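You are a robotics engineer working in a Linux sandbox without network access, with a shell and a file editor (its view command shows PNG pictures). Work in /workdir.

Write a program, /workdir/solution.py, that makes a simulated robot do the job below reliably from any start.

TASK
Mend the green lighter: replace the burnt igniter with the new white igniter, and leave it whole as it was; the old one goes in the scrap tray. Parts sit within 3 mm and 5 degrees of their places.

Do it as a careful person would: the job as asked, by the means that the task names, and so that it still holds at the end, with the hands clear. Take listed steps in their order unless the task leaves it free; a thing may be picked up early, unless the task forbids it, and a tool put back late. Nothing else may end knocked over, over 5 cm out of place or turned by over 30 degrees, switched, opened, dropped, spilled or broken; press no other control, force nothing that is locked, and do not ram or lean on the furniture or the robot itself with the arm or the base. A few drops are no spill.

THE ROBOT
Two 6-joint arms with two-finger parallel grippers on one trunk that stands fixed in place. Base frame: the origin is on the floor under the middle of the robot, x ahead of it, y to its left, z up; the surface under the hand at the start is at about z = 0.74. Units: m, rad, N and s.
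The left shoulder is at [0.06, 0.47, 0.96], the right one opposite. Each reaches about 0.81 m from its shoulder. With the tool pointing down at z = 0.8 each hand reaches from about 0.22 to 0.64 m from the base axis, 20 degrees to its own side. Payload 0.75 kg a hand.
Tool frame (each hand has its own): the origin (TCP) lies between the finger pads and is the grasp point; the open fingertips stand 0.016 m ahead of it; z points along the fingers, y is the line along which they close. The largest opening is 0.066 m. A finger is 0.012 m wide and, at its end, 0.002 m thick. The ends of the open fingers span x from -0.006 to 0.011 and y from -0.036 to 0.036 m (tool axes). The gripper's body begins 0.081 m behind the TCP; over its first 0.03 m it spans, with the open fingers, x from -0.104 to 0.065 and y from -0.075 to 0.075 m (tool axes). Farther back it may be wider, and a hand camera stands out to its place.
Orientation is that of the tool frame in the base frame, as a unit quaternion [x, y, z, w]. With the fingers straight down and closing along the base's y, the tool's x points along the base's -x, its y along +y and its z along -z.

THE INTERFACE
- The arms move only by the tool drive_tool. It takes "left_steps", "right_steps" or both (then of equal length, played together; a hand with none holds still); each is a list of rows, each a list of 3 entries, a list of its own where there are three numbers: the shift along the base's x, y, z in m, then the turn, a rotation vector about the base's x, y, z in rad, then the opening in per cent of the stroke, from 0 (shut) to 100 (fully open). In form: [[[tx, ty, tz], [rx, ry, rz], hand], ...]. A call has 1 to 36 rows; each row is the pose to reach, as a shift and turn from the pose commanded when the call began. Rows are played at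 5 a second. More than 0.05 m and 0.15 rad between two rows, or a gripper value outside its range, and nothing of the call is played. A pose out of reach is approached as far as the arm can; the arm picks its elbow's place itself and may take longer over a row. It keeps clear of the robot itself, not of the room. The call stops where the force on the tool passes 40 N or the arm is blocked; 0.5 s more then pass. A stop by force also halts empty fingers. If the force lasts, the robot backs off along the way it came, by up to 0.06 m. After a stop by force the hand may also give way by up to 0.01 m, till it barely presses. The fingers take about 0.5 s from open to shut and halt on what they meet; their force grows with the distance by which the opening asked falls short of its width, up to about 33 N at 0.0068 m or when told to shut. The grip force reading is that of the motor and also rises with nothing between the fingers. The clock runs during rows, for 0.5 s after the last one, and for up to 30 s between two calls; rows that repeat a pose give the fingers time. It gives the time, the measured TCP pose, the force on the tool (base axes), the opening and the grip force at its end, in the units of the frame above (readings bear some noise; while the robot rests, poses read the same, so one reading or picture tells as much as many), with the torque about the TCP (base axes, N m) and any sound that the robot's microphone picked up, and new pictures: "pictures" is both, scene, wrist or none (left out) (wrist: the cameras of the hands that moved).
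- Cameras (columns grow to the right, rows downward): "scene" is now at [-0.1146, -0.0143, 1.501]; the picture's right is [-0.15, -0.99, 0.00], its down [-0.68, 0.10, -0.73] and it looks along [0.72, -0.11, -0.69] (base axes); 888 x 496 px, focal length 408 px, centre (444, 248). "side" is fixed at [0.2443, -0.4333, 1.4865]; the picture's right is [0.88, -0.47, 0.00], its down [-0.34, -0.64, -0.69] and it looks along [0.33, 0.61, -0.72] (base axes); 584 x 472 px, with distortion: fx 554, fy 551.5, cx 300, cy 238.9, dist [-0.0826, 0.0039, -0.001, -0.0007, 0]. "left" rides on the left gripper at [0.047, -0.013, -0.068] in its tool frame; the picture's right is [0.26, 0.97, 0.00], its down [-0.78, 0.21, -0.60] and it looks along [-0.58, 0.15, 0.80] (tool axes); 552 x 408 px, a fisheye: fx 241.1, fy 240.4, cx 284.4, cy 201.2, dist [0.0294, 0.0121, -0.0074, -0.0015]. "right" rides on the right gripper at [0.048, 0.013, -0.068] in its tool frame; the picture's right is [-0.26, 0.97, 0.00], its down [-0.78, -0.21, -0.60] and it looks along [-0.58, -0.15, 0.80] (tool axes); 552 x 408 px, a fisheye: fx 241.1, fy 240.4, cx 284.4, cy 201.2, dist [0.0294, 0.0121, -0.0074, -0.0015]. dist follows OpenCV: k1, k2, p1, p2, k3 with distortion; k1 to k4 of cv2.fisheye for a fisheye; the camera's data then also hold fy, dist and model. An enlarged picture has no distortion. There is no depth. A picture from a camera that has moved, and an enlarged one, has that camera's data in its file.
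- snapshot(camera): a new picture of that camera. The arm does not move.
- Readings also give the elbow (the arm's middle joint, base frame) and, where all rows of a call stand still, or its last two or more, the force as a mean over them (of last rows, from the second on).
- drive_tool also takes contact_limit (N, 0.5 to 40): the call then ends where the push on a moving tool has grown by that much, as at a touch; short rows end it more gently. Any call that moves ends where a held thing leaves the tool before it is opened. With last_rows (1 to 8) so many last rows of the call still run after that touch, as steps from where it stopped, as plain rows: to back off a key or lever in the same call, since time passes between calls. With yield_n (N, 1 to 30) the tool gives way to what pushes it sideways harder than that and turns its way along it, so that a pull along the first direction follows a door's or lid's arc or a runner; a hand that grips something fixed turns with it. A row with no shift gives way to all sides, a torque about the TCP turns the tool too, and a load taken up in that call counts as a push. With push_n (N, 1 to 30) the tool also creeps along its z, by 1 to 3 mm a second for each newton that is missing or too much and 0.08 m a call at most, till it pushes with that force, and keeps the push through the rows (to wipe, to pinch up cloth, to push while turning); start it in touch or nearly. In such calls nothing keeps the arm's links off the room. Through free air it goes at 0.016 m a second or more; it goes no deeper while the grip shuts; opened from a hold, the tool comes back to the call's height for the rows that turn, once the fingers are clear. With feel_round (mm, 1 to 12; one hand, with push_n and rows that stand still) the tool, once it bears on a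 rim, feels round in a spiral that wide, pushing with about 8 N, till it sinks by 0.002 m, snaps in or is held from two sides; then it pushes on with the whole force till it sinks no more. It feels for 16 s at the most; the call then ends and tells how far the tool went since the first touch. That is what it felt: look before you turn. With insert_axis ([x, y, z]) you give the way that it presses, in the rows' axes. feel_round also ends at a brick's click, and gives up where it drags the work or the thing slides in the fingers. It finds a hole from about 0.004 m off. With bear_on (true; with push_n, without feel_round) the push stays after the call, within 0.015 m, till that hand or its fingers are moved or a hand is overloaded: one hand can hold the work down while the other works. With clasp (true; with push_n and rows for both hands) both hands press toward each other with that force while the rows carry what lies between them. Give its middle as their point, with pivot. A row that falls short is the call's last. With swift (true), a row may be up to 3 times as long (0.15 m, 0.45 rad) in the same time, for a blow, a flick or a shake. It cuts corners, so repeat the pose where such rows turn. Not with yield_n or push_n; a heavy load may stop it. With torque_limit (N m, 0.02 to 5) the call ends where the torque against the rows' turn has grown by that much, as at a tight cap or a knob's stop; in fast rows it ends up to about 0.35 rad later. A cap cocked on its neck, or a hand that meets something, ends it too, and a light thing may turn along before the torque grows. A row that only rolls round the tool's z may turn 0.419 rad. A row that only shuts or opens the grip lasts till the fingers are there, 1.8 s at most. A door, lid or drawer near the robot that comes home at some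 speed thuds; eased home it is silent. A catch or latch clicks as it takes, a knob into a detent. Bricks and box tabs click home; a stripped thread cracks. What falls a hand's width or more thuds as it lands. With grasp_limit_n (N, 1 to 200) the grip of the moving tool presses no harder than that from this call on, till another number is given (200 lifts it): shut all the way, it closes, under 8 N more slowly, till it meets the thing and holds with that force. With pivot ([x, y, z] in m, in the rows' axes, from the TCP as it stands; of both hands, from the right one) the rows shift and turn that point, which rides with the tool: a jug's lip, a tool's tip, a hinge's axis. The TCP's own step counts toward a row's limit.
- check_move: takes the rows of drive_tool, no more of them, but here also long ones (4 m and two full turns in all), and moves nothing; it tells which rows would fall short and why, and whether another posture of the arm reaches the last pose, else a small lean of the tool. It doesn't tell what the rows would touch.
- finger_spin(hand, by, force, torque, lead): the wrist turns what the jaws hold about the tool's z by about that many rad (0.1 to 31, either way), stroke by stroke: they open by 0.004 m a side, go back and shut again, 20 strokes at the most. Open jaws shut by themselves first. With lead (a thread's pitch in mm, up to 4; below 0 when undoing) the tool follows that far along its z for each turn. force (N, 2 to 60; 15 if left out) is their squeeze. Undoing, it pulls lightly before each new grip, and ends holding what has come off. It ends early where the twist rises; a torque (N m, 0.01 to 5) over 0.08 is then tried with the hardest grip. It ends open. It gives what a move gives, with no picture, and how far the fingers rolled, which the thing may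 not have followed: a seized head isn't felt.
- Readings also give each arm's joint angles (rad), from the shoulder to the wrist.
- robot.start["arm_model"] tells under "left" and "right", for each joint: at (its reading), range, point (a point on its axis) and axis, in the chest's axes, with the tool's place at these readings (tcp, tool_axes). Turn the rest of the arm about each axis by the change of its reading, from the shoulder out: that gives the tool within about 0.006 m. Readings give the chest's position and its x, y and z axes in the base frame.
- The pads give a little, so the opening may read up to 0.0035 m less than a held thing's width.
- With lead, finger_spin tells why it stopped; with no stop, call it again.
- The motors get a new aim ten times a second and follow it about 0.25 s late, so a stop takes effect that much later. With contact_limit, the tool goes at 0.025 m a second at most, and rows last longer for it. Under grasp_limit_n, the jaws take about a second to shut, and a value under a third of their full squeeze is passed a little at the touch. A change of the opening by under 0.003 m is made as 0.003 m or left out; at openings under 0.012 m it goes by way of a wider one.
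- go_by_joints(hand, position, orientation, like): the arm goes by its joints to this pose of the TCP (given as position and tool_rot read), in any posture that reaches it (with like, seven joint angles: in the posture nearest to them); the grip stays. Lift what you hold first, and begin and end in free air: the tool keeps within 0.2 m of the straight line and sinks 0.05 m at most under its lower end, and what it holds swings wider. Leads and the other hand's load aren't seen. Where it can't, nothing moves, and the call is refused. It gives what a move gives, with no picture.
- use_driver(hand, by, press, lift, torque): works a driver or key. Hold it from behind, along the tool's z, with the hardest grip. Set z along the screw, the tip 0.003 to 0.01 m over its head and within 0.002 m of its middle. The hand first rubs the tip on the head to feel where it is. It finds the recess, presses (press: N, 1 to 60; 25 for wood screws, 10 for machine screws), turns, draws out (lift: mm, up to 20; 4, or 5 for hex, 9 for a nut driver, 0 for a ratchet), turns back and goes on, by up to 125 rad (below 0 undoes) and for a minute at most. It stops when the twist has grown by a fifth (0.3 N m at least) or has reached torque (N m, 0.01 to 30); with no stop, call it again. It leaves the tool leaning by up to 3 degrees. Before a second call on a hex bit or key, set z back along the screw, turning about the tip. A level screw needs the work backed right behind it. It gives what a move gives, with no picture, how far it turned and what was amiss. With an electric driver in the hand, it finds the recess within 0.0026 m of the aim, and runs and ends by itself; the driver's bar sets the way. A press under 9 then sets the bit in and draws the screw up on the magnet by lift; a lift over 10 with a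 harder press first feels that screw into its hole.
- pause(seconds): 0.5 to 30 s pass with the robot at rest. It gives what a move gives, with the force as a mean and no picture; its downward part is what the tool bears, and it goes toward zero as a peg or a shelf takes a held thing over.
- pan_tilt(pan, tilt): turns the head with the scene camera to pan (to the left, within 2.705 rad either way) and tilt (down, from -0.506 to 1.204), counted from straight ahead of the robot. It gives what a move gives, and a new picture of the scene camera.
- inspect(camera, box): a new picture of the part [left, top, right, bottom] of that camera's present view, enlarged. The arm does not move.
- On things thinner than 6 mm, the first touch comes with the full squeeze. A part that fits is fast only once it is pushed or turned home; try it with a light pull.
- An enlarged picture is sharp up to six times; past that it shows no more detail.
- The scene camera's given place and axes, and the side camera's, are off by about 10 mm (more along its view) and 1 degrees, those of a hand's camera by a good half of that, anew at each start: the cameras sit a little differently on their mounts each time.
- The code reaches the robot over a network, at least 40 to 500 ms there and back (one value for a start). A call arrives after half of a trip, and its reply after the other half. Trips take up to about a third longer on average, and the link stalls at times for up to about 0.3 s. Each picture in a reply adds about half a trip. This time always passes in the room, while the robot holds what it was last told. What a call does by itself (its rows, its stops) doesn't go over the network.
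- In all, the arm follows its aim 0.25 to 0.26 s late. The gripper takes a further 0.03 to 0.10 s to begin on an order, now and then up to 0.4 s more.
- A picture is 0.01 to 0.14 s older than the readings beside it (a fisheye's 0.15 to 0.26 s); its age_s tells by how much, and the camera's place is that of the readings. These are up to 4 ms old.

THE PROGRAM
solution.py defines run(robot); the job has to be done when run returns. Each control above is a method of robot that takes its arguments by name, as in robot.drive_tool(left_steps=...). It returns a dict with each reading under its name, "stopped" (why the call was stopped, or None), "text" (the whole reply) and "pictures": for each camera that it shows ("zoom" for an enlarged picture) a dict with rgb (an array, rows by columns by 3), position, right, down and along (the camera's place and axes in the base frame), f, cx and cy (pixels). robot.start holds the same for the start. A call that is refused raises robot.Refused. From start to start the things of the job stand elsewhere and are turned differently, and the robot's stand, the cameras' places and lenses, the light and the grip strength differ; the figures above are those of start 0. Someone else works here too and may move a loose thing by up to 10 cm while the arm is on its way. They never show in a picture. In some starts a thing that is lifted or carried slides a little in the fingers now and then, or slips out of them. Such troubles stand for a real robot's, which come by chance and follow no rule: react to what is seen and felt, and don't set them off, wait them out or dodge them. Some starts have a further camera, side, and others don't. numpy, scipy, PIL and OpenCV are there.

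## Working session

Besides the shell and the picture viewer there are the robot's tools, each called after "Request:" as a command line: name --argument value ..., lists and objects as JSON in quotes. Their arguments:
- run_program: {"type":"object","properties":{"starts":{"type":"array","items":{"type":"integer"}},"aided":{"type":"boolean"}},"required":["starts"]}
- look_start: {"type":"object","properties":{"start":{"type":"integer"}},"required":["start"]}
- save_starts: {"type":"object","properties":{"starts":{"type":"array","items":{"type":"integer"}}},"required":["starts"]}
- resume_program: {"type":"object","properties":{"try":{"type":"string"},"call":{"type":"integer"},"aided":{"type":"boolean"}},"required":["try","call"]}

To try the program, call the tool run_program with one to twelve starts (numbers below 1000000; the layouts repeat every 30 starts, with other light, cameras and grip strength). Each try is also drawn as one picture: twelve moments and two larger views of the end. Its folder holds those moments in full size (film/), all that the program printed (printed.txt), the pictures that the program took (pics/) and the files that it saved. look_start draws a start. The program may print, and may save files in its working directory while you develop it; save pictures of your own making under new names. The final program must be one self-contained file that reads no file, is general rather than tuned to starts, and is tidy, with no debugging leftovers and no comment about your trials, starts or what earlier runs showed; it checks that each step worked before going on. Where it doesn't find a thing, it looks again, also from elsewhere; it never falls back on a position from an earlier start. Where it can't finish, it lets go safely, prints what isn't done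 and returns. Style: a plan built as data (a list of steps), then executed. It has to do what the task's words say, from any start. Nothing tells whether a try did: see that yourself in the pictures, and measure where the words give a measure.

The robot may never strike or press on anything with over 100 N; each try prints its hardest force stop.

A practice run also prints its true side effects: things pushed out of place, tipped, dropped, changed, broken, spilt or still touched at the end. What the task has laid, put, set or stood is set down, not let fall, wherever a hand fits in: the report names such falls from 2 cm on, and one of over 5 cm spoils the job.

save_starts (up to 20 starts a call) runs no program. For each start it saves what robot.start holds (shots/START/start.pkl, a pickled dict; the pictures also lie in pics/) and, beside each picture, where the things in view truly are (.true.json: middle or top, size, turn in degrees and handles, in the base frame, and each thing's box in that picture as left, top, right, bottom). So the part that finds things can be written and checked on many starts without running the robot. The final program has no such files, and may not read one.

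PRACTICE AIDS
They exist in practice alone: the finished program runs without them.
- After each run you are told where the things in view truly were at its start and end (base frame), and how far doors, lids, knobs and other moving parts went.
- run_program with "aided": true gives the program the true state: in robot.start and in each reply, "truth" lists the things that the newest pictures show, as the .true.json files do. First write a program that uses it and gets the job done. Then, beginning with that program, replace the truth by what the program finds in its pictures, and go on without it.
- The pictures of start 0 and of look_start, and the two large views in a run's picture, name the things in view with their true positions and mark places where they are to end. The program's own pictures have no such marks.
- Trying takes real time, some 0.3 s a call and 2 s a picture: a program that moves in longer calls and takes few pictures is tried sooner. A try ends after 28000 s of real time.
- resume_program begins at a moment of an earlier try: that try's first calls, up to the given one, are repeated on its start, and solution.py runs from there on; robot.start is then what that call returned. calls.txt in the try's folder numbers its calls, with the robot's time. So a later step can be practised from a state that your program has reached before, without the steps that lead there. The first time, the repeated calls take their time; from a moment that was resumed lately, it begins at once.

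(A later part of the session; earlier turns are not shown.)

```bash
cd /workdir; ls; ls src dev old; wc -l src/*; cat src/a_geo.py src/b_pic.py
```

```text
__pycache__
dev
old
pics
runs
shots
solution.py
src
start0
dev:
e1.py
e2.py
e3.py
e4.py
e5.py
e6.py
e7.py
e8.py
e9.py
f1.py
f10.py
f11.py
f12.py
f13.py
f14.py
f15.py
f16.py
f2.py
f3.py
f4.py
f5.py
f6.py
f7.py
f8.py
f9.py
h.py
kin.py
lib0.py
lib1.py
mk.sh
model0.py
mont.py
ov.py
p1.py
poses.pkl
poses2.pkl
shape.py
st.py
vis.py

old:
h1.py
src1

src:
a_geo.py
b_pic.py
c_shapes.py
d_est.py
e_arm.py
  120 src/a_geo.py
  159 src/b_pic.py
   66 src/c_shapes.py
  120 src/d_est.py
  128 src/e_arm.py
  593 total
"""Mends the green lighter: collar, cover and trigger off, igniter changed, all put back.

The joints are soft and their readings are off by degrees, so every move is aimed by the hand
cameras: outlines of the parts are fitted to the pictures, and one filter keeps track of the
parts and of the arms' errors. The job itself is the list PLAN at the end.
"""
import copy

import cv2
import numpy as np
from scipy.interpolate import CubicSpline
from scipy.ndimage import map_coordinates
from scipy.spatial.transform import Rotation

MM = 0.001
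UP = np.array([0.0, 0.0, 1.0])
HANDS = ("left", "right")


class Trouble(Exception):
    """Something didn't go as it should."""


# ---------------------------------------------------------------- geometry

def rot(vector):
    return Rotation.from_rotvec(vector).as_matrix()


def rotvec(matrix):
    return Rotation.from_matrix(matrix).as_rotvec()


def unit(v):
    return v / (np.linalg.norm(v, axis=-1, keepdims=True) + 1e-12)


class Pose:
    """A rigid frame: origin p and axes R."""

    def __init__(self, p=(0, 0, 0), R=None):
        self.p = np.array(p, float)
        self.R = np.eye(3) if R is None else np.array(R, float)

    @staticmethod
    def flat(x, y, z, yaw):
        return Pose((x, y, z), rot(UP * yaw))

    def __matmul__(self, other):
        return Pose(self.p + self.R @ other.p, self.R @ other.R)

    def __call__(self, points):
        return np.asarray(points, float) @ self.R.T + self.p

    def inv(self):
        return Pose(-self.R.T @ self.p, self.R.T)

    def shifted(self, shift):
        return Pose(self.p + shift, self.R)

    def nudged(self, twist):
        return Pose(self.p + twist[:3], rot(twist[3:]) @ self.R)

    def twist_to(self, other):
        return np.r_[other.p - self.p, rotvec(other.R @ self.R.T)]

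    def raised(self, height):
        return self.shifted(UP * height)

    @property
    def yaw(self):
        return np.arctan2(-self.R[0, 1], self.R[1, 1])

    @property
    def angle(self):
        return np.linalg.norm(rotvec(self.R))


def at(x, y, z, R=None):
    """A pose given in mm."""
    return Pose(np.array([x, y, z]) * MM, R)


def pointing(heading, lean):
    """Tool axes: fingers down, camera on the side of `heading`, fingertips leaning that way; in degrees."""
    return Rotation.from_euler("ZYX", [heading, -lean, 180], degrees=True).as_matrix()


class Chain:
    """Kinematics of one arm, from the robot's own arm model."""
    JOINTS = [0, 1, 3, 4, 5, 6]

    def __init__(self, model, chest):
        self.rest = np.array(model["at"])[self.JOINTS]
        self.range = np.array(model["range"])[self.JOINTS]
        self.points = np.array(model["point"])[self.JOINTS] + chest
        self.axes = unit(np.array(model["axis"])[self.JOINTS])
        axes = Rotation.from_matrix(np.array(model["tool_axes"]).T).as_matrix()
        self.tool = Pose(np.array(model["tcp"]) + chest, axes)

    def forward(self, q):
        """The TCP's pose and its Jacobian."""
        link, axes, points = Pose(), [], []
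        for point, axis, R in zip(self.points, self.axes, rot(self.axes * (q - self.rest)[:, None])):
            axes.append(link.R @ axis)
            points.append(link(point))
            link = link @ Pose(point - R @ point, R)
        tcp = link @ self.tool
        return tcp, np.vstack([np.cross(axes, tcp.p - points).T, np.transpose(axes)])

    def inverse(self, tcp, q):
        for _ in range(50):
            here, J = self.forward(q)
            miss = here.twist_to(tcp)
            if np.abs(miss).max() < 1e-6:
                break
            step = np.linalg.solve(J.T @ J + 1e-6 * np.eye(6), J.T @ miss)
            q = q + step / max(1.0, np.abs(step).max() / 0.3)
        return q



# ---------------------------------------------------------------- pictures

def sample(image, uv):
    return map_coordinates(image, [uv[..., 1], uv[..., 0]], order=1, mode="nearest")


class Edges:
    """Edge points of a thing, in its own frame.

    Each point is a ring of candidates, of which the outermost one makes the outline from a given
    view. Seen from the camera, the picture's `channel` is higher to the left of the direction `along`.
    """

    def __init__(self, channel, rings, along):
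        self.channel, self.rings, self.along = channel, rings, along

    @staticmethod
    def of_wall(channel, line, along, profile):
        """A wall over a line in the plane, with a profile of (inset, height); in mm."""
        inward = along[:, ::-1] * [-1, 1]
        inset, height = np.transpose(profile)
        xy = line[:, None] + inward[:, None] * inset[:, None]
        rings = np.concatenate([xy, np.broadcast_to(height[:, None], xy[..., :1].shape)], -1)
        return Edges(channel, rings * MM, np.c_[along, np.zeros(len(along))])

    @staticmethod
    def curved(channel, knots, profile, step):
        knots = np.array(knots, float)
        length = np.r_[0, np.cumsum(np.linalg.norm(np.diff(knots, axis=0), axis=1))]
        curve, places = CubicSpline(length, knots, bc_type="natural"), np.arange(step / 2, length[-1], step)
        return Edges.of_wall(channel, curve(places), unit(curve(places, 1)), profile)

    @staticmethod
    def straight(channel, corners, profile, step):
        line, along = [], []
        for a, b in zip(np.array(corners[:-1], float), np.array(corners[1:], float)):
            n = max(2, int(np.linalg.norm(b - a) / step))
            line += [a + (b - a) * (i + 1) / (n + 1) for i in range(n)]
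            along += [unit(b - a)] * n
        return Edges.of_wall(channel, np.array(line), np.array(along), profile)

    def outline(self, pose, eye):
        """The outline's points and directions, for a thing at `pose` seen from `eye`."""
        rings, along = pose(self.rings), self.along @ pose.R.T
        sight = unit(rings - eye)
        outward = np.cross(sight.mean(1), along)
        return rings[np.arange(len(rings)), np.einsum("nkc,nc->nk", sight, outward).argmax(1)], along


def points_of(shape):
    return np.vstack([edges.rings.reshape(-1, 3) for edges in shape])


class Picture:
    """One picture with its camera; `pose` may be replaced by a better one."""

    def __init__(self, data):
        axes = np.stack([data["right"], data["down"], data["along"]], 1)
        self.pose = Pose(data["position"], Rotation.from_matrix(axes).as_matrix())
        self.focal = np.array([data["f"], data.get("fy", data["f"])])
        self.centre = np.array([data["cx"], data["cy"]]) - 0.5
        self.fisheye = data["dist"] if data.get("model") == "fisheye" else None
        self.rgb = cv2.GaussianBlur(np.asarray(data["rgb"], np.float32), (0, 0), 0.7)
        self.clear = np.zeros(self.rgb.shape[:2], np.uint8)
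        self.clear[3:-3, 3:-3] = 1
        if self.fisheye is not None:
            v, u = np.indices(self.clear.shape)
            self.clear[np.hypot(u - self.centre[0], v - self.centre[1]) > 1.09 * self.focal[0]] = 0
        r, g, b = self.rgb.transpose(2, 0, 1)
        light, green = r + g + b, (g - 0.6 * r - 0.4 * b) / 6
        self.channels = {
            "green": green,
            "red": -green,
            "brass": (g - b) / (light + 30) / 0.025,
            "cool": (b - r) / (light + 30) / 0.02,
            "grey": -np.ptp(self.rgb, axis=2) / (light + 30) / 0.025,
            "light": light / 25,
            "dark": -light / 25,
        }

    def _stretch(self, angle):
        return 1 + sum(k * angle ** (2 * i + 2) for i, k in enumerate(self.fisheye))

    def project(self, points):
        X = (np.asarray(points) - self.pose.p) @ self.pose.R
        if self.fisheye is None:
            return X[..., :2] / np.maximum(X[..., 2:], 1e-3) * self.focal + self.centre
        radius = np.hypot(X[..., 0], X[..., 1]) + 1e-12
        angle = np.minimum(np.arctan2(radius, X[..., 2]), 1.5)
        return X[..., :2] * (angle * self._stretch(angle) / radius)[..., None] * self.focal + self.centre

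    def without(self, *bodies):
        """The same picture, with what lies behind these bodies (sets of points) marked as hidden."""
        view = copy.copy(self)
        view.clear = self.clear.copy()
        for points in bodies:
            hull = cv2.convexHull(np.round(self.project(points)).astype(np.int32))
            cv2.fillConvexPoly(view.clear, hull, 0)
            cv2.polylines(view.clear, [hull], True, 0, 4)
        return view

    def measure(self, edges, pose, reach):
        """Seeks the edges of a thing at `pose` within `reach` pixels.

        Gives, for each edge point in view: its place, the pixels per metre by which it would move
        across the edge, the pixels by which the picture's edge is off, and whether there is one.
        """
        points, along = edges.outline(pose, self.pose.p)
        uv = self.project(points)
        seen = sample(self.clear, uv) > 0
        points, along, uv = points[seen], along[seen], uv[seen]
        tangent = unit(self.project(points + 1e-4 * along) - uv)
        normal = tangent[:, ::-1] * [-1, 1]
        slope = np.stack([((self.project(points + 1e-5 * e) - uv) * normal).sum(1) / 1e-5 for e in np.eye(3)], 1)
        steps = np.arange(-reach - 1.5, reach + 1.51, 0.5)
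        line = uv[:, None] + steps[:, None] * normal[:, None]
        profile = sum(sample(self.channels[edges.channel], line + k * tangent[:, None]) for k in (-1, 0, 1)) / 3
        fall = (profile[:, :-4] - profile[:, 4:]) * sample(self.clear, line[:, 2:-2])
        n, best = np.arange(len(uv)), fall[:, 1:-1].argmax(1) + 1
        before, peak, after = fall[n, best - 1], fall[n, best], fall[n, best + 1]
        fine = np.clip(0.5 * (before - after) / np.minimum(before - 2 * peak + after, -1e-9), -1, 1)
        return points, slope, steps[best + 2] + 0.5 * fine, (peak > 1) & (peak >= np.maximum(before, after))

    def seek(self, shape, centre, radius):
        """Where a thing lies flat within `radius` of `centre`, turned any way: (score up to 1, pose).

        The picture is redrawn as seen from above, and the outline is slid and turned over it.
        """
        own = points_of(shape)
        middle = (own.min(0) + own.max(0)) / 2
        size = np.linalg.norm((own - middle)[:, :2], axis=1).max()
        centre = centre + UP * middle[2]
        cell = max(size / 45, 0.5 * np.linalg.norm(centre - self.pose.p) / self.focal[0], 0.8 * MM)
        half, span = int(1.3 * size / cell) + 2, int(radius / cell)
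        steps = np.arange(-half - span, half + span + 1) * cell
        grid = centre + np.stack(np.meshgrid(steps, steps, [0.0], indexing="ij"), -1)[:, :, 0]
        uv = self.project(grid)
        clear = cv2.erode(sample(self.clear, uv), np.ones((3, 3)))
        slopes = {}
        for name in {edges.channel for edges in shape}:
            slope = np.stack(np.gradient(cv2.GaussianBlur(sample(self.channels[name], uv), (0, 0), 1.1)), -1)
            slopes[name] = np.float32(slope * clear[..., None] / np.sqrt((slope ** 2).sum(-1, keepdims=True) + 0.36))
        count, best = sum(len(edges.rings) for edges in shape), (-1.0, None)
        for yaw in np.linspace(-np.pi, np.pi, int(3 * size / cell) + 8, endpoint=False):
            pose = Pose.flat(*centre, yaw) @ Pose(-middle)
            stencils = {name: np.zeros((2 * half + 1, 2 * half + 1, 2), np.float32) for name in slopes}
            for edges in shape:
                points, along = edges.outline(pose, self.pose.p)
                sight = points - self.pose.p
                points = self.pose.p + sight * (centre[2] - self.pose.p[2]) / sight[:, 2:]
                i, j = np.clip(np.round((points - centre)[:, :2] / cell).astype(int) + half, 0, 2 * half).T
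                np.add.at(stencils[edges.channel], (i, j), along[:, 1::-1] * [-1, 1] / count)
            score = sum(cv2.matchTemplate(slopes[name], stencils[name], cv2.TM_CCORR) for name in slopes)
            i, j = np.unravel_index(score.argmax(), score.shape)
            if score[i, j] > best[0]:
                best = (score[i, j], pose.shifted([(i - span) * cell, (j - span) * cell, 0]))
        return best
```

```bash
cd /workdir; cat src/c_shapes.py src/d_est.py
```

```text
# ---------------------------------------------------------------- the things' shapes
# In mm. The lighter's y points to its tail, its x to the trigger's side, and z is counted from the
# surface that it lies on; the cover and the trigger share its frame when they are in place.

def box(x, y):
    return [(-x, -y), (x, -y), (x, y), (-x, y), (-x, -y)]


TABLE_Z, BOARD_Z, TRAY_FLOOR = 0.740, 0.751, 4 * MM
SEAM, HEIGHT, BARREL_X = 13.0, 26.0, -6.8
COLLAR_ON, COLLAR_OFF = -30.0, -122.0
OUTLINE = [(2.8, -17.3), (6.1, -14.3), (11.3, -11.4), (16.5, -8.3), (21.5, -3.1), (25.1, 4.2), (26.8, 14.0),
           (27.0, 24.0), (26.3, 34.0), (25.2, 44.0), (22.3, 64.0), (19.4, 84.0), (17.0, 104.0),
           (14.8, 124.0), (12.9, 133.8), (10.3, 140.6), (5.6, 144.7), (-2.0, 146.5), (-8.0, 146.8),
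           (-15.0, 146.0), (-21.4, 143.5), (-25.0, 137.2), (-26.5, 128.0), (-26.9, 104.0), (-26.5, 84.0),
           (-25.8, 64.0), (-24.8, 44.0), (-23.5, 24.0), (-21.6, 4.1), (-20.0, -5.8), (-17.5, -18.3)]
WALL = [(0.0, 0.0), (0.08, 7.0), (0.14, 9.0), (0.42, 10.5), (0.95, 11.7), (1.85, 12.5), (3.0, 13.0)]
UPPER_WALL = [(inset, SEAM + z) for inset, z in WALL]
LOWER_WALL = [(inset, SEAM - z) for inset, z in WALL]
OCTAGON = [(7, 1), (0, 8), (0, 18), (7, 25)]

BOARD = [Edges.straight("cool", box(128, 318), [(0, 0)], 5.0)]
TRAY = [Edges.straight("light", box(38, 42), [(0, 5)], 2.0), Edges.straight("dark", box(45, 50), [(0, 21)], 2.0)]
CLOSED = [Edges.curved("green", OUTLINE, UPPER_WALL + LOWER_WALL, 2.0)]
COVER = [Edges.curved("green", OUTLINE, UPPER_WALL, 2.0)]
SHELL = [Edges.curved("green", OUTLINE, LOWER_WALL, 2.0)]
COLLAR = [Edges.straight("grey", [(12 * s, -10 * s), (12 * s, 10 * s)], OCTAGON, 1.0) for s in (1, -1)] + [
    Edges.straight("grey", [(a * s, 13 * s), (b * s, 13 * s)], [(0, 8), (0, 18)], 0.5)
    for s in (1, -1) for a, b in ((11, 7), (-7, -11))]
TRIGGER = [Edges.straight("red", [(1.6, 41.4), (-12.9, 41.4), (-12.9, 1.6), (-7.0, 1.6), (-7.0, 19.3), (-2.0, 22.9),
                                  (5.0, 24.3), (13.0, 22.9), (17.8, 20.2), (17.8, 41.4), (10.4, 41.4)],
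                          [(0, 6), (0, 20.6), (0.4, 21)], 1.2),
           Edges.straight("red", [(10.4, 41.4), (10.4, 48.6), (1.6, 48.6), (1.6, 41.4)],
                          [(0, 19), (0, 20.6), (0.4, 21)], 1.2)]
PLUNGER = Edges.straight("dark", [(-3.6, -12), (-3.6, -20.4), (3.6, -20.4), (3.6, -12)], [(0, 2.6), (0, 9.4)], 0.8)
NEW = [Edges.straight("brass", [(5.7, 8.8), (5.7, 20.5), (-5.7, 20.5), (-5.7, 8.8)], [(0, 0.5), (0, 11.5)], 0.8),
       Edges.straight("brass", [(-5.7, 8.8), (5.7, 8.8)], [(0, 11.7)], 0.8),
       Edges.straight("light", [(-6, 2), (-6, -11), (6, -11), (6, 2)], [(0, 11.6)], 1.0), PLUNGER]
BURNT = [Edges.straight("dark", [(5.9, -11), (5.9, 20.5), (-5.9, 20.5), (-5.9, -11)], [(0, 0.5), (0, 11.5)], 1.0),
         PLUNGER]

# The fingers, in the frame of their tips, and the hand cameras' usual poses in that frame; in m.
TIP, STROKE = at(2.5, 0, 16), 0.066
MOUNT = {"left": Pose((0.0450, -0.0126, -0.0836), rot([-0.5434, -0.4182, 1.2640])),
         "right": Pose((0.0451, 0.0126, -0.0835), rot([-0.4478, -0.5826, 1.7592]))}


def finger_section(width, side, up, bulge=0.0):
    """The four corners of one finger's cross-section, `up` metres from its tip."""
    inner, outer = width / 2 + 0.09 * up, width / 2 + 0.00156 + 0.451 * up + bulge
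    front, back = 0.005 + 0.2 * up, -0.005 - 0.328 * up
    return np.array([[front, side * outer, -up], [front, side * inner, -up],
                     [back, side * inner, -up], [back, side * outer, -up]])


def finger_edges(width):
    points, along = [], []
    for side in (-1, 1):
        end, root = finger_section(width, side, 0.0), finger_section(width, side, 0.03)
        for a, b in ((root[0], end[0]), (end[1], end[2]), (end[2], root[2])):
            n = int(np.linalg.norm(b - a) / 0.0012)
            points += [a + (b - a) * (i + 0.5) / n for i in range(1, n - 1)]
            along += [side * unit(b - a)] * (n - 2)
    return Edges("dark", np.array(points)[:, None], np.array(along))

# ---------------------------------------------------------------- where things are

def robust_fit(A, y, weight, information, pull, scale):
    """Least squares with a prior, giving little weight to residuals beyond `scale`."""
    x = np.zeros(A.shape[1])
    for s in (scale, scale / 2, scale / 4, scale / 8):
        w = weight / (1 + ((A @ x - y) / max(s, 0.5)) ** 2) ** 2
        total = A.T @ (A * w[:, None]) + information
        x = np.linalg.solve(total, A.T @ (w * y) + pull)
    return x, total


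def find_mount(picture, hand, width):
    """The hand camera's pose in the fingertips' frame, from the fingers' outline; None if they aren't found."""
    edges, nominal = finger_edges(width), MOUNT[hand]
    points, picture.pose = edges.rings[::3, 0], nominal
    normal = unit(picture.project(points + 1e-4 * edges.along[::3]) - picture.project(points))[:, ::-1] * [-1, 1]
    light = np.log(cv2.GaussianBlur(picture.rgb.sum(2), (0, 0), 1.2) + 60)
    span = np.arange(-14, 15) * MM
    shifts = np.stack(np.meshgrid(span, span, span[::2]), -1).reshape(-1, 3) @ nominal.R.T
    uv = picture.project(points - shifts[:, None])
    score = np.clip(sample(light, uv + 2 * normal) - sample(light, uv - 2 * normal), -0.4, 0.4).mean(1)
    picture.pose = nominal.shifted(shifts[score.argmax()])
    information = np.diag(1 / np.array([0.02] * 3 + [0.05] * 3) ** 2)
    for reach in (4, 3, 2, 2):
        X, slope, off, found = picture.measure(edges, Pose(), reach)
        A = -np.c_[slope, np.cross(X - picture.pose.p, slope)]
        x, _ = robust_fit(A, off, found, information, information @ picture.pose.twist_to(nominal), reach)
        picture.pose = picture.pose.nudged(x)
    return picture.pose if np.mean(found & (np.abs(off) < 0.6)) > 0.6 else None


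class Part:
    """A thing whose pose is tracked: in the room, or in the hand that holds it."""

    def __init__(self, index):
        self.slot = slice(index, index + 6)
        self.frame, self.holder = None, None

    @property
    def pose(self):
        return self.holder.tip @ self.frame if self.holder else self.frame


class Tracker:
    """One Kalman filter over the errors of the arms' readings and the parts' poses."""
    PARTS = ("board", "lighter", "cover", "trigger", "new")
    ARM_ERROR = np.array([0.012, 0.012, 0.015, 0.04, 0.04, 0.04, 0.002, 0.002, 0.002])
    ARM_DRIFT = np.array([0.001, 0.002, 0.002, 0.004, 0.004, 0.004, 0.001, 0.001, 0.001])

    def __init__(self, arms):
        self.arms = arms
        self.slots = {arm: slice(9 * i, 9 * i + 9) for i, arm in enumerate(arms)}
        self.parts = {name: Part(18 + 6 * i) for i, name in enumerate(self.PARTS)}
        self.cov = np.diag(np.r_[self.ARM_ERROR, self.ARM_ERROR, np.full(6 * len(self.PARTS), 0.01)] ** 2)
        self.seen_from = {arm: arm.q.copy() for arm in arms}

    def _reset(self, part, spread):
        self.cov[part.slot], self.cov[:, part.slot] = 0, 0
        self.cov[part.slot, part.slot] = np.diag(np.square(spread))

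    def lay(self, part, pose, z, shift, turn):
        """The part lies flat at height z, within about `shift` and `turn` of the pose."""
        part.frame, part.holder = Pose.flat(*pose.p[:2], z, pose.yaw), None
        self._reset(part, [shift, shift, 2e-4, 1e-3, 2e-3, turn])

    def hold(self, part, arm, shift, turn):
        """The part moves with the hand from now on."""
        part.frame, part.holder = arm.tip.inv() @ part.pose, arm
        self._reset(part, [shift] * 3 + [turn] * 3)

    def _rows(self, points, slope, camera, part):
        """How each measured edge offset depends on the filter's state."""
        A = np.zeros((len(points), len(self.cov)))
        A[:, part.slot] = np.c_[slope, np.cross(points - part.pose.p, slope)]
        for arm, sign in ((camera, -1), (part.holder, 1)):
            if arm:
                tcp, J = arm.chain.forward(arm.q + arm.error[:6])
                A[:, self.slots[arm]] += sign * np.c_[np.c_[slope, np.cross(points - tcp.p, slope)] @ J, slope]
        return A

    def _apply(self, x):
        for part in self.parts.values():
            if part.frame is not None:
                twist = x[part.slot].reshape(2, 3)
                part.frame = part.frame.nudged((twist @ part.holder.tip.R if part.holder else twist).ravel())
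        for arm in self.arms:
            arm.error = arm.error + x[self.slots[arm]]

    def fit(self, camera, picture, shapes, reach):
        """Fits the shapes, {part: edges}, to a picture of this arm's camera.

        Gives for each part the share of its edges in view that were found in place, and their number.
        """
        for arm in self.arms:
            moved = min(np.abs(arm.q - self.seen_from[arm]).max(), 1.0)
            self.cov[self.slots[arm], self.slots[arm]] += np.diag(self.ARM_DRIFT ** 2) * (0.02 + moved)
            self.seen_from[arm] = arm.q.copy()
        information, change = np.linalg.inv(self.cov), np.zeros(len(self.cov))
        for r in [r for r in (24, 16, 11, 8, 6, 4, 3) if r <= reach] + [2, 2]:
            picture.pose = camera.tip @ camera.mount
            rows, offs, founds, owners = [], [], [], []
            for part, shape in shapes.items():
                for edges in shape:
                    points, slope, off, found = picture.measure(edges, part.pose, r)
                    rows.append(self._rows(points, slope, camera, part))
                    offs.append(off)
                    founds.append(found)
                    owners += [part] * len(off)
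            A, off, found = np.vstack(rows), np.concatenate(offs), np.concatenate(founds)
            x, total = robust_fit(A, off, found * 1.0, information, -information @ change, r)
            self._apply(x)
            change += x
        self.cov = np.linalg.inv(total)
        picture.pose = camera.tip @ camera.mount
        good = found & (np.abs(A @ x - off) < 1.0)
        mine = {part: np.array([owner is part for owner in owners], bool) for part in shapes}
        return {part: (good[m].sum() / max(1, m.sum()), int(good[m].sum())) for part, m in mine.items()}
```

```bash
cd /workdir; cat src/e_arm.py; cat dev/h.py dev/mk.sh dev/ov.py
```

```text
# ---------------------------------------------------------------- the arms

class Arm:
    """One arm, steered joint by joint, since each joint lags its command by its own friction."""
    COMPLIANCE = np.array([1 / 150, 1 / 200, 1 / 200, 0, 0, 0])
    FRICTION = np.array([0.004, 0.044, 0.006, 0.002, 0.002, 0.003])

    def __init__(self, link, hand):
        self.link, self.hand = link, hand
        start = link.reply
        self.chain = Chain(start["arm_model"][hand], np.array(start["chest position"]))
        self.error = np.zeros(9)
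        self.mount = MOUNT[hand]
        self.read()
        self.command = self.q.copy()
        self.opening = min(100.0, 100 * self.width / STROKE)
        self.lead = np.outer([-0.5, 0.5], self.FRICTION)
        self.heading = np.zeros(6)

    def read(self):
        reply, hand = self.link.reply, self.hand
        tcp = Pose(reply[hand + "_position"], Rotation.from_quat(reply[hand + "_tool_rot"]).as_matrix())
        q = np.array(reply[hand + "_joint angles"])[Chain.JOINTS]
        here, J = self.chain.forward(q)
        weight = np.array([80, 80, 80, 0.3, 0.3, 0.3])
        self.q = q + np.linalg.solve(J.T * weight @ J + np.eye(6), J.T * weight @ here.twist_to(tcp))
        self.width = reply[hand + "_grip_width"]
        self.force = np.array(reply[hand + "_contact_force"])

    @property
    def tip(self):
        """The best estimate of where the fingertips truly are."""
        return (self.chain.forward(self.q + self.error[:6])[0] @ TIP).shifted(self.error[6:])

    def joints_for(self, tip, near):
        tcp = tip.shifted(-self.error[6:]) @ TIP.inv()
        return self.chain.inverse(tcp, near + self.error[:6]) - self.error[:6]

    def play(self, commands, opening=None, rest=1, **options):
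        """Runs through joint commands in one call."""
        self.opening = self.opening if opening is None else float(np.clip(opening, 0, 100))
        origin, before, rows = self.chain.forward(self.command)[0], self.command, []
        for q in commands:
            gap = self.chain.forward(before)[0].twist_to(self.chain.forward(q)[0])
            n = int(np.ceil(max(1e-3, np.linalg.norm(gap[:3]) / 0.04, np.linalg.norm(gap[3:]) / 0.12)))
            for i in range(1, n + 1):
                twist = origin.twist_to(self.chain.forward(before + (q - before) * i / n)[0]).round(4)
                rows.append([twist[:3].tolist(), twist[3:].tolist(), self.opening])
            before = q
        reply = self.link.call("drive_tool", **{self.hand + "_steps": rows + rows[-1:] * rest}, **options)
        self.command = self.chain.inverse(origin.nudged(twist), before)
        return reply

    def move(self, goal, opening=None, step=0.02, free=True, **options):
        """Takes the fingertips to a pose in a straight line; `free` says that nothing is touched on the way."""
        start, q0 = self.tip, self.q
        twist = start.twist_to(goal)
        n = int(np.clip(np.ceil(max(np.linalg.norm(twist[:3]) / step, np.linalg.norm(twist[3:]) / 0.11)), 1, 24))
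        q, lead, heading, commands = q0, self.command - q0, np.zeros(6), []
        for i in range(1, n + 1):
            change = self.joints_for(start.nudged(twist * i / n), q) - q
            turns = np.abs(change) > 0.0004
            heading = np.where(turns, np.sign(change), heading)
            lead = np.where(turns, np.where(change > 0, self.lead[1], self.lead[0]), lead)
            q = q + change * turns
            commands.append(q + lead)
        reply = self.play(commands, opening, **options)
        if free and not reply["stopped"]:
            self._learn(q - self.q, heading, np.abs(q - q0).max())
        self.heading = np.where(heading != 0, heading, self.heading)
        return reply

    def _learn(self, short, heading, distance):
        """Corrects the leads by how far each joint fell short.

        After a short step back, it was the friction that was misjudged; otherwise the load.
        """
        short = 0.8 * np.clip(short, -0.05, 0.05) * (heading != 0)
        reversed_ = (heading != self.heading) & (distance < 0.06)
        self.lead[0] += short * np.where(reversed_ & (heading > 0), 0.3, 1.0)
        self.lead[1] += short * np.where(reversed_ & (heading < 0), 0.3, 1.0)
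        middle = self.lead.mean(0)
        band = np.clip(self.lead[1] - self.lead[0], 0.3 * self.FRICTION, 2.0 * self.FRICTION)
        self.lead = middle + np.outer([-0.5, 0.5], band)

    def reach(self, goal, opening=None, within=0.7 * MM, tries=4):
        """Moves, then corrects till the fingertips are there; gives the distance left."""
        for _ in range(tries):
            self.move(goal, opening)
            miss = self.tip.twist_to(goal)
            if np.linalg.norm(miss[:3]) < within and np.linalg.norm(miss[3:]) < 12 * within:
                break
        return np.linalg.norm(miss[:3])

    def torques(self, force):
        """The offset of the command with which the three big joints push this force."""
        return self.chain.forward(self.q)[1][:3].T @ force * self.COMPLIANCE

    def jaws(self, width, rest=4, **options):
        return self.play([self.command], 100 * width / STROKE, rest, **options)

    def hide_fingers(self, picture):
        tip = self.tip
        for side in (-1, 1):
            cuts = [finger_section(self.width, side, up) + [0, side * max(0, up - 0.035) * 0.6, 0] * np.c_[[1, 0, 0, 1]]
                    for up in np.arange(0, 0.085, 0.012)]
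            for a, b in zip(cuts, cuts[1:]):
                picture.hide(tip(np.vstack([a, b])))


class Link:
    """The robot, with its last reply and the sounds heard."""

    def __init__(self, robot):
        self.robot, self.reply, self.heard = robot, robot.start, []
        self.arms = []
        self.arms = [Arm(self, hand) for hand in HANDS]

    def call(self, control, **arguments):
        reply = getattr(self.robot, control)(**arguments)
        if "left_position" in reply:
            self.reply = reply
            for arm in self.arms:
                arm.read()
        self.heard += [line for line in reply["text"].splitlines() if line.startswith("heard")]
        return reply


# ------------- dev harness
import pickle, os
np.set_printoptions(precision=4, suppress=True, linewidth=170)
def tool_R(cam, lean=0.0, to=None):
    to = cam if to is None else to
    a=np.radians(cam); x=np.array([np.cos(a),np.sin(a),0]); z=-UP; R=np.stack([x,np.cross(z,x),z],1)
    b=np.radians(to); return rot(np.cross(z,[np.cos(b),np.sin(b),0])*np.radians(lean))@R
def P(x,y,z,R): return Pose(np.array([x,y,z])*MM,R)
def fmt(p): return '%s %s'%(np.round(p.p*1e3,1),np.round(np.degrees(rotvec(p.R)),1))
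class Dev:
    def __init__(s,robot):
        s.link=Link(robot); s.L,s.R=s.link.arms; s.tr=Tracker(s.link.arms); s.log=[]; s.raw=[]
        for k,v in s.tr.parts.items(): setattr(s,k,v)
        call=s.link.call; s.calls=open('replies.txt','w')
        def logged(c,**k):
            r=call(c,**k); hs=[h for h in HANDS if h+'_steps' in k] or list(HANDS)
            s.calls.write('%.1f %s %s stop=%s %s\n'%(r.get('time_s',0),c,{a:(b if 'steps' not in a else (len(b),b[-1])) for a,b in k.items()},r['stopped'],[l for l in r['text'].splitlines() if not l.startswith(('left','right','chest','head','time','truth'))][:4]))
            if c not in('snapshot','inspect','check_move'):
                for h in hs: s.calls.write('      %s p %s F %s M %s w %s %s\n'%(h,r[h+'_position'],r[h+'_contact_force'],r[h+'_moment'],r[h+'_grip_width'],r[h+'_finger_force']))
            s.raw.append(dict({a:b for a,b in r.items() if a not in('pictures','truth','text')},control=c,cmd=[a.command.copy() for a in s.link.arms]))
            s.calls.flush(); return r
        s.link.call=logged
    def cal(s,a):
        a.mount=find_mount(Picture(s.link.call('snapshot',camera=a.hand)['pictures'][a.hand]),a.hand,a.width); print('mount',a.hand,fmt(MOUNT[a.hand].inv()@a.mount))
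    def truth(s,*names):
        for t in s.link.reply.get('truth',[]):
            if 'centre' in t and 'gas lighter' not in t['name'] and any(n in t['name'] for n in names): print('   T',t['name'],t['centre'],t['size'],t['yaw'],t['tilt'],t['foot_top_z'])
    def look(s,a,shapes,reach=6,tag=''):
        d=s.link.call('snapshot',camera=a.hand)['pictures'][a.hand]; p=Picture(d); p.pose=a.tip@a.mount
        for b in s.link.arms: b.hide_fingers(p)
        t0=a.tip; rel={k:t0.inv()@k.pose for k in shapes}; q=s.tr.fit(a,p,shapes,reach) if shapes else {}
        nm={v:k for k,v in s.tr.parts.items()}
        print('look',tag,a.hand,'tip',np.round(a.tip.p*1e3,1),'d',np.round(t0.twist_to(a.tip)*[1e3,1e3,1e3,57.3,57.3,57.3],1),*['| %s %.2f %d %s'%(nm[k],*q[k],fmt(k.pose) if nm[k]!='board' else '') for k in shapes])
        s.log.append(dict(tag=tag,hand=a.hand,position=list(d['position']),cam=(p.pose.p,p.pose.R),clear=np.packbits(p.clear),q=[b.q for b in s.link.arms],cmd=[b.command for b in s.link.arms],err=[b.error for b in s.link.arms],w=[b.width for b in s.link.arms],mount=(a.mount.p,a.mount.R),parts={k:(v.pose.p,v.pose.R) for k,v in s.tr.parts.items() if v.frame is not None},truth=s.link.reply.get('truth')))
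        s.last=p; return p,q
    def zoom(s,a,X,half):
        p=s.last; u=np.clip(p.project(X),half,np.array([552,408])-half)
        z=s.link.call('inspect',camera=a.hand,box=[int(u[0]-half),int(u[1]-half),int(u[0]+half),int(u[1]+half)])['pictures']['zoom']
        s.log[-1]['zoom']=dict(z)
    def show(s,a,tag='',goal=None):
        print(tag,a.hand,'tip',np.round(a.tip.p*1e3,1),'' if goal is None else np.round(goal.twist_to(a.tip)*[1e3,1e3,1e3,57.3,57.3,57.3],1),'F',a.force,'w',a.width,s.link.reply[a.hand+'_finger_force'],'e',np.round((a.command-a.q)*1e3),(s.link.reply['stopped'] or '')[:70],s.link.heard); s.link.heard=[]
    def dump(s):
        r=s.link.robot; s.link.robot=None; rep=s.link.reply; s.link.reply=None
        pickle.dump(s.raw,open('raw.pkl','wb')); pickle.dump(s.log,open('looks.pkl','wb')); s.log=[]
        st=dict(arms=[{k:((v.p,v.R) if isinstance(v,Pose) else v) for k,v in a.__dict__.items() if k not in('link','chain')} for a in s.link.arms],model=s.model,cov=s.tr.cov,parts={k:((v.frame.p,v.frame.R),v.holder and v.holder.hand) for k,v in s.tr.parts.items() if v.frame is not None})
        pickle.dump(st,open('state.pkl','wb')); s.link.robot=r; s.link.reply=rep
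def begin(robot,f=None):
    if f:
        st=pickle.load(open('/workdir/runs/%s/state.pkl'%f,'rb')); robot.start['arm_model']=st['model']
    d=Dev(robot); d.model=robot.start['arm_model']
    if f:
        for a,x in zip(d.link.arms,st['arms']): a.__dict__.update(x); a.mount=Pose(*x['mount']); a.read(); d.tr.seen_from[a]=a.q.copy()
        d.tr.cov=st['cov']
        for k,(fr,h) in st['parts'].items(): d.tr.parts[k].frame=Pose(*fr); d.tr.parts[k].holder={'left':d.L,'right':d.R,None:None}[h]
    return d
#!/bin/bash
cd /workdir; cat src/[a-e]_*.py dev/h.py > solution.py; for f in "$@"; do cat dev/$f >> solution.py; done; python3 -m py_compile solution.py
"""overlay: python3 dev/ov.py run out.png cols scale idx..."""
import sys,glob,json,pickle
exec(open('/workdir/solution.py').read().split('# ------------- dev harness')[0].split('\ndef run(')[0]) if False else None
for f in sorted(glob.glob('/workdir/src/[a-e]_*.py')): exec(open(f).read())
np.set_printoptions(precision=4, suppress=True, linewidth=170)
def load(run):
    dd=glob.glob('/workdir/runs/%s*'%run)[0]; L=pickle.load(open(dd+'/looks.pkl','rb')); J=[(f,json.load(open(f))) for f in sorted(glob.glob(dd+'/pics/*[t].json'))]; k=0
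    for l in L:
        for j in range(k,len(J)):
            if J[j][0].endswith(l['hand']+'.json') and np.allclose(J[j][1]['position'],l['position'],atol=1e-6): l['file']=J[j][0].replace('.json','.png'); l['data']=J[j][1]; k=j+1; break
    return L
def pic(l):
    p=Picture(dict(l['data'],rgb=cv2.imread(l['file'])[:,:,::-1])); p.pose=Pose(*l['cam']); p.clear=np.unpackbits(l['clear'])[:p.clear.size].reshape(p.clear.shape); return p
def draw(p,sets,s=2):
    im=cv2.resize(p.rgb.astype(np.uint8),None,fx=s,fy=s,interpolation=cv2.INTER_CUBIC)
    for shape,pose in sets:
        for e in shape:
            X,sl,off,f=p.measure(e,pose,2)
            for u,o,ff in zip(p.project(X),off,f): cv2.circle(im,tuple(np.round(((u+0.5)*s-0.5)*8).astype(int).tolist()),8,(255,255,0) if ff and abs(o)<1 else (255,0,255),-1,cv2.LINE_AA,3)
    return im
def top(p,pose,x0,x1,y0,y1,z,res):
    X,Y=np.meshgrid(np.arange(x1,x0,-res),np.arange(y1,y0,-res),indexing='ij')
    uv=p.project(pose(np.stack([X,Y,np.full_like(X,z,dtype=float)],-1)*MM)).astype(np.float32)
    im=cv2.remap(p.rgb,uv[...,0],uv[...,1],cv2.INTER_CUBIC).clip(0,255).astype(np.uint8)
    for y in range(int(np.ceil(y0/10))*10,int(y1)+1,10): c=int((y1-y)/res); cv2.line(im,(c,0),(c,10),(255,255,0),1); cv2.putText(im,str(y),(c+2,22),0,0.4,(255,255,0),1)
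    for x in range(int(np.ceil(x0/5))*5,int(x1)+1,5): r=int((x1-x)/res); cv2.line(im,(0,r),(10,r),(255,255,0),1); cv2.putText(im,str(x),(12,r+4),0,0.4,(255,255,0),1)
    return im
def sheet(ims,cols,out='/tmp/m.png'):
    h=max(i.shape[0] for i in ims); w=max(i.shape[1] for i in ims); ims=[np.pad(i,((0,h-i.shape[0]),(0,w-i.shape[1]),(0,0))) for i in ims]
    while len(ims)%cols: ims.append(ims[0]*0)
    cv2.imwrite(out,np.vstack([np.hstack(ims[i:i+cols]) for i in range(0,len(ims),cols)])[:,:,::-1])
def zpic(l):
    p0=Picture(dict(l['data'],rgb=np.zeros((8,8,3)))); z=Picture(l['zoom']); z.pose=Pose(*l['cam'])@p0.pose.inv()@z.pose; return z
```

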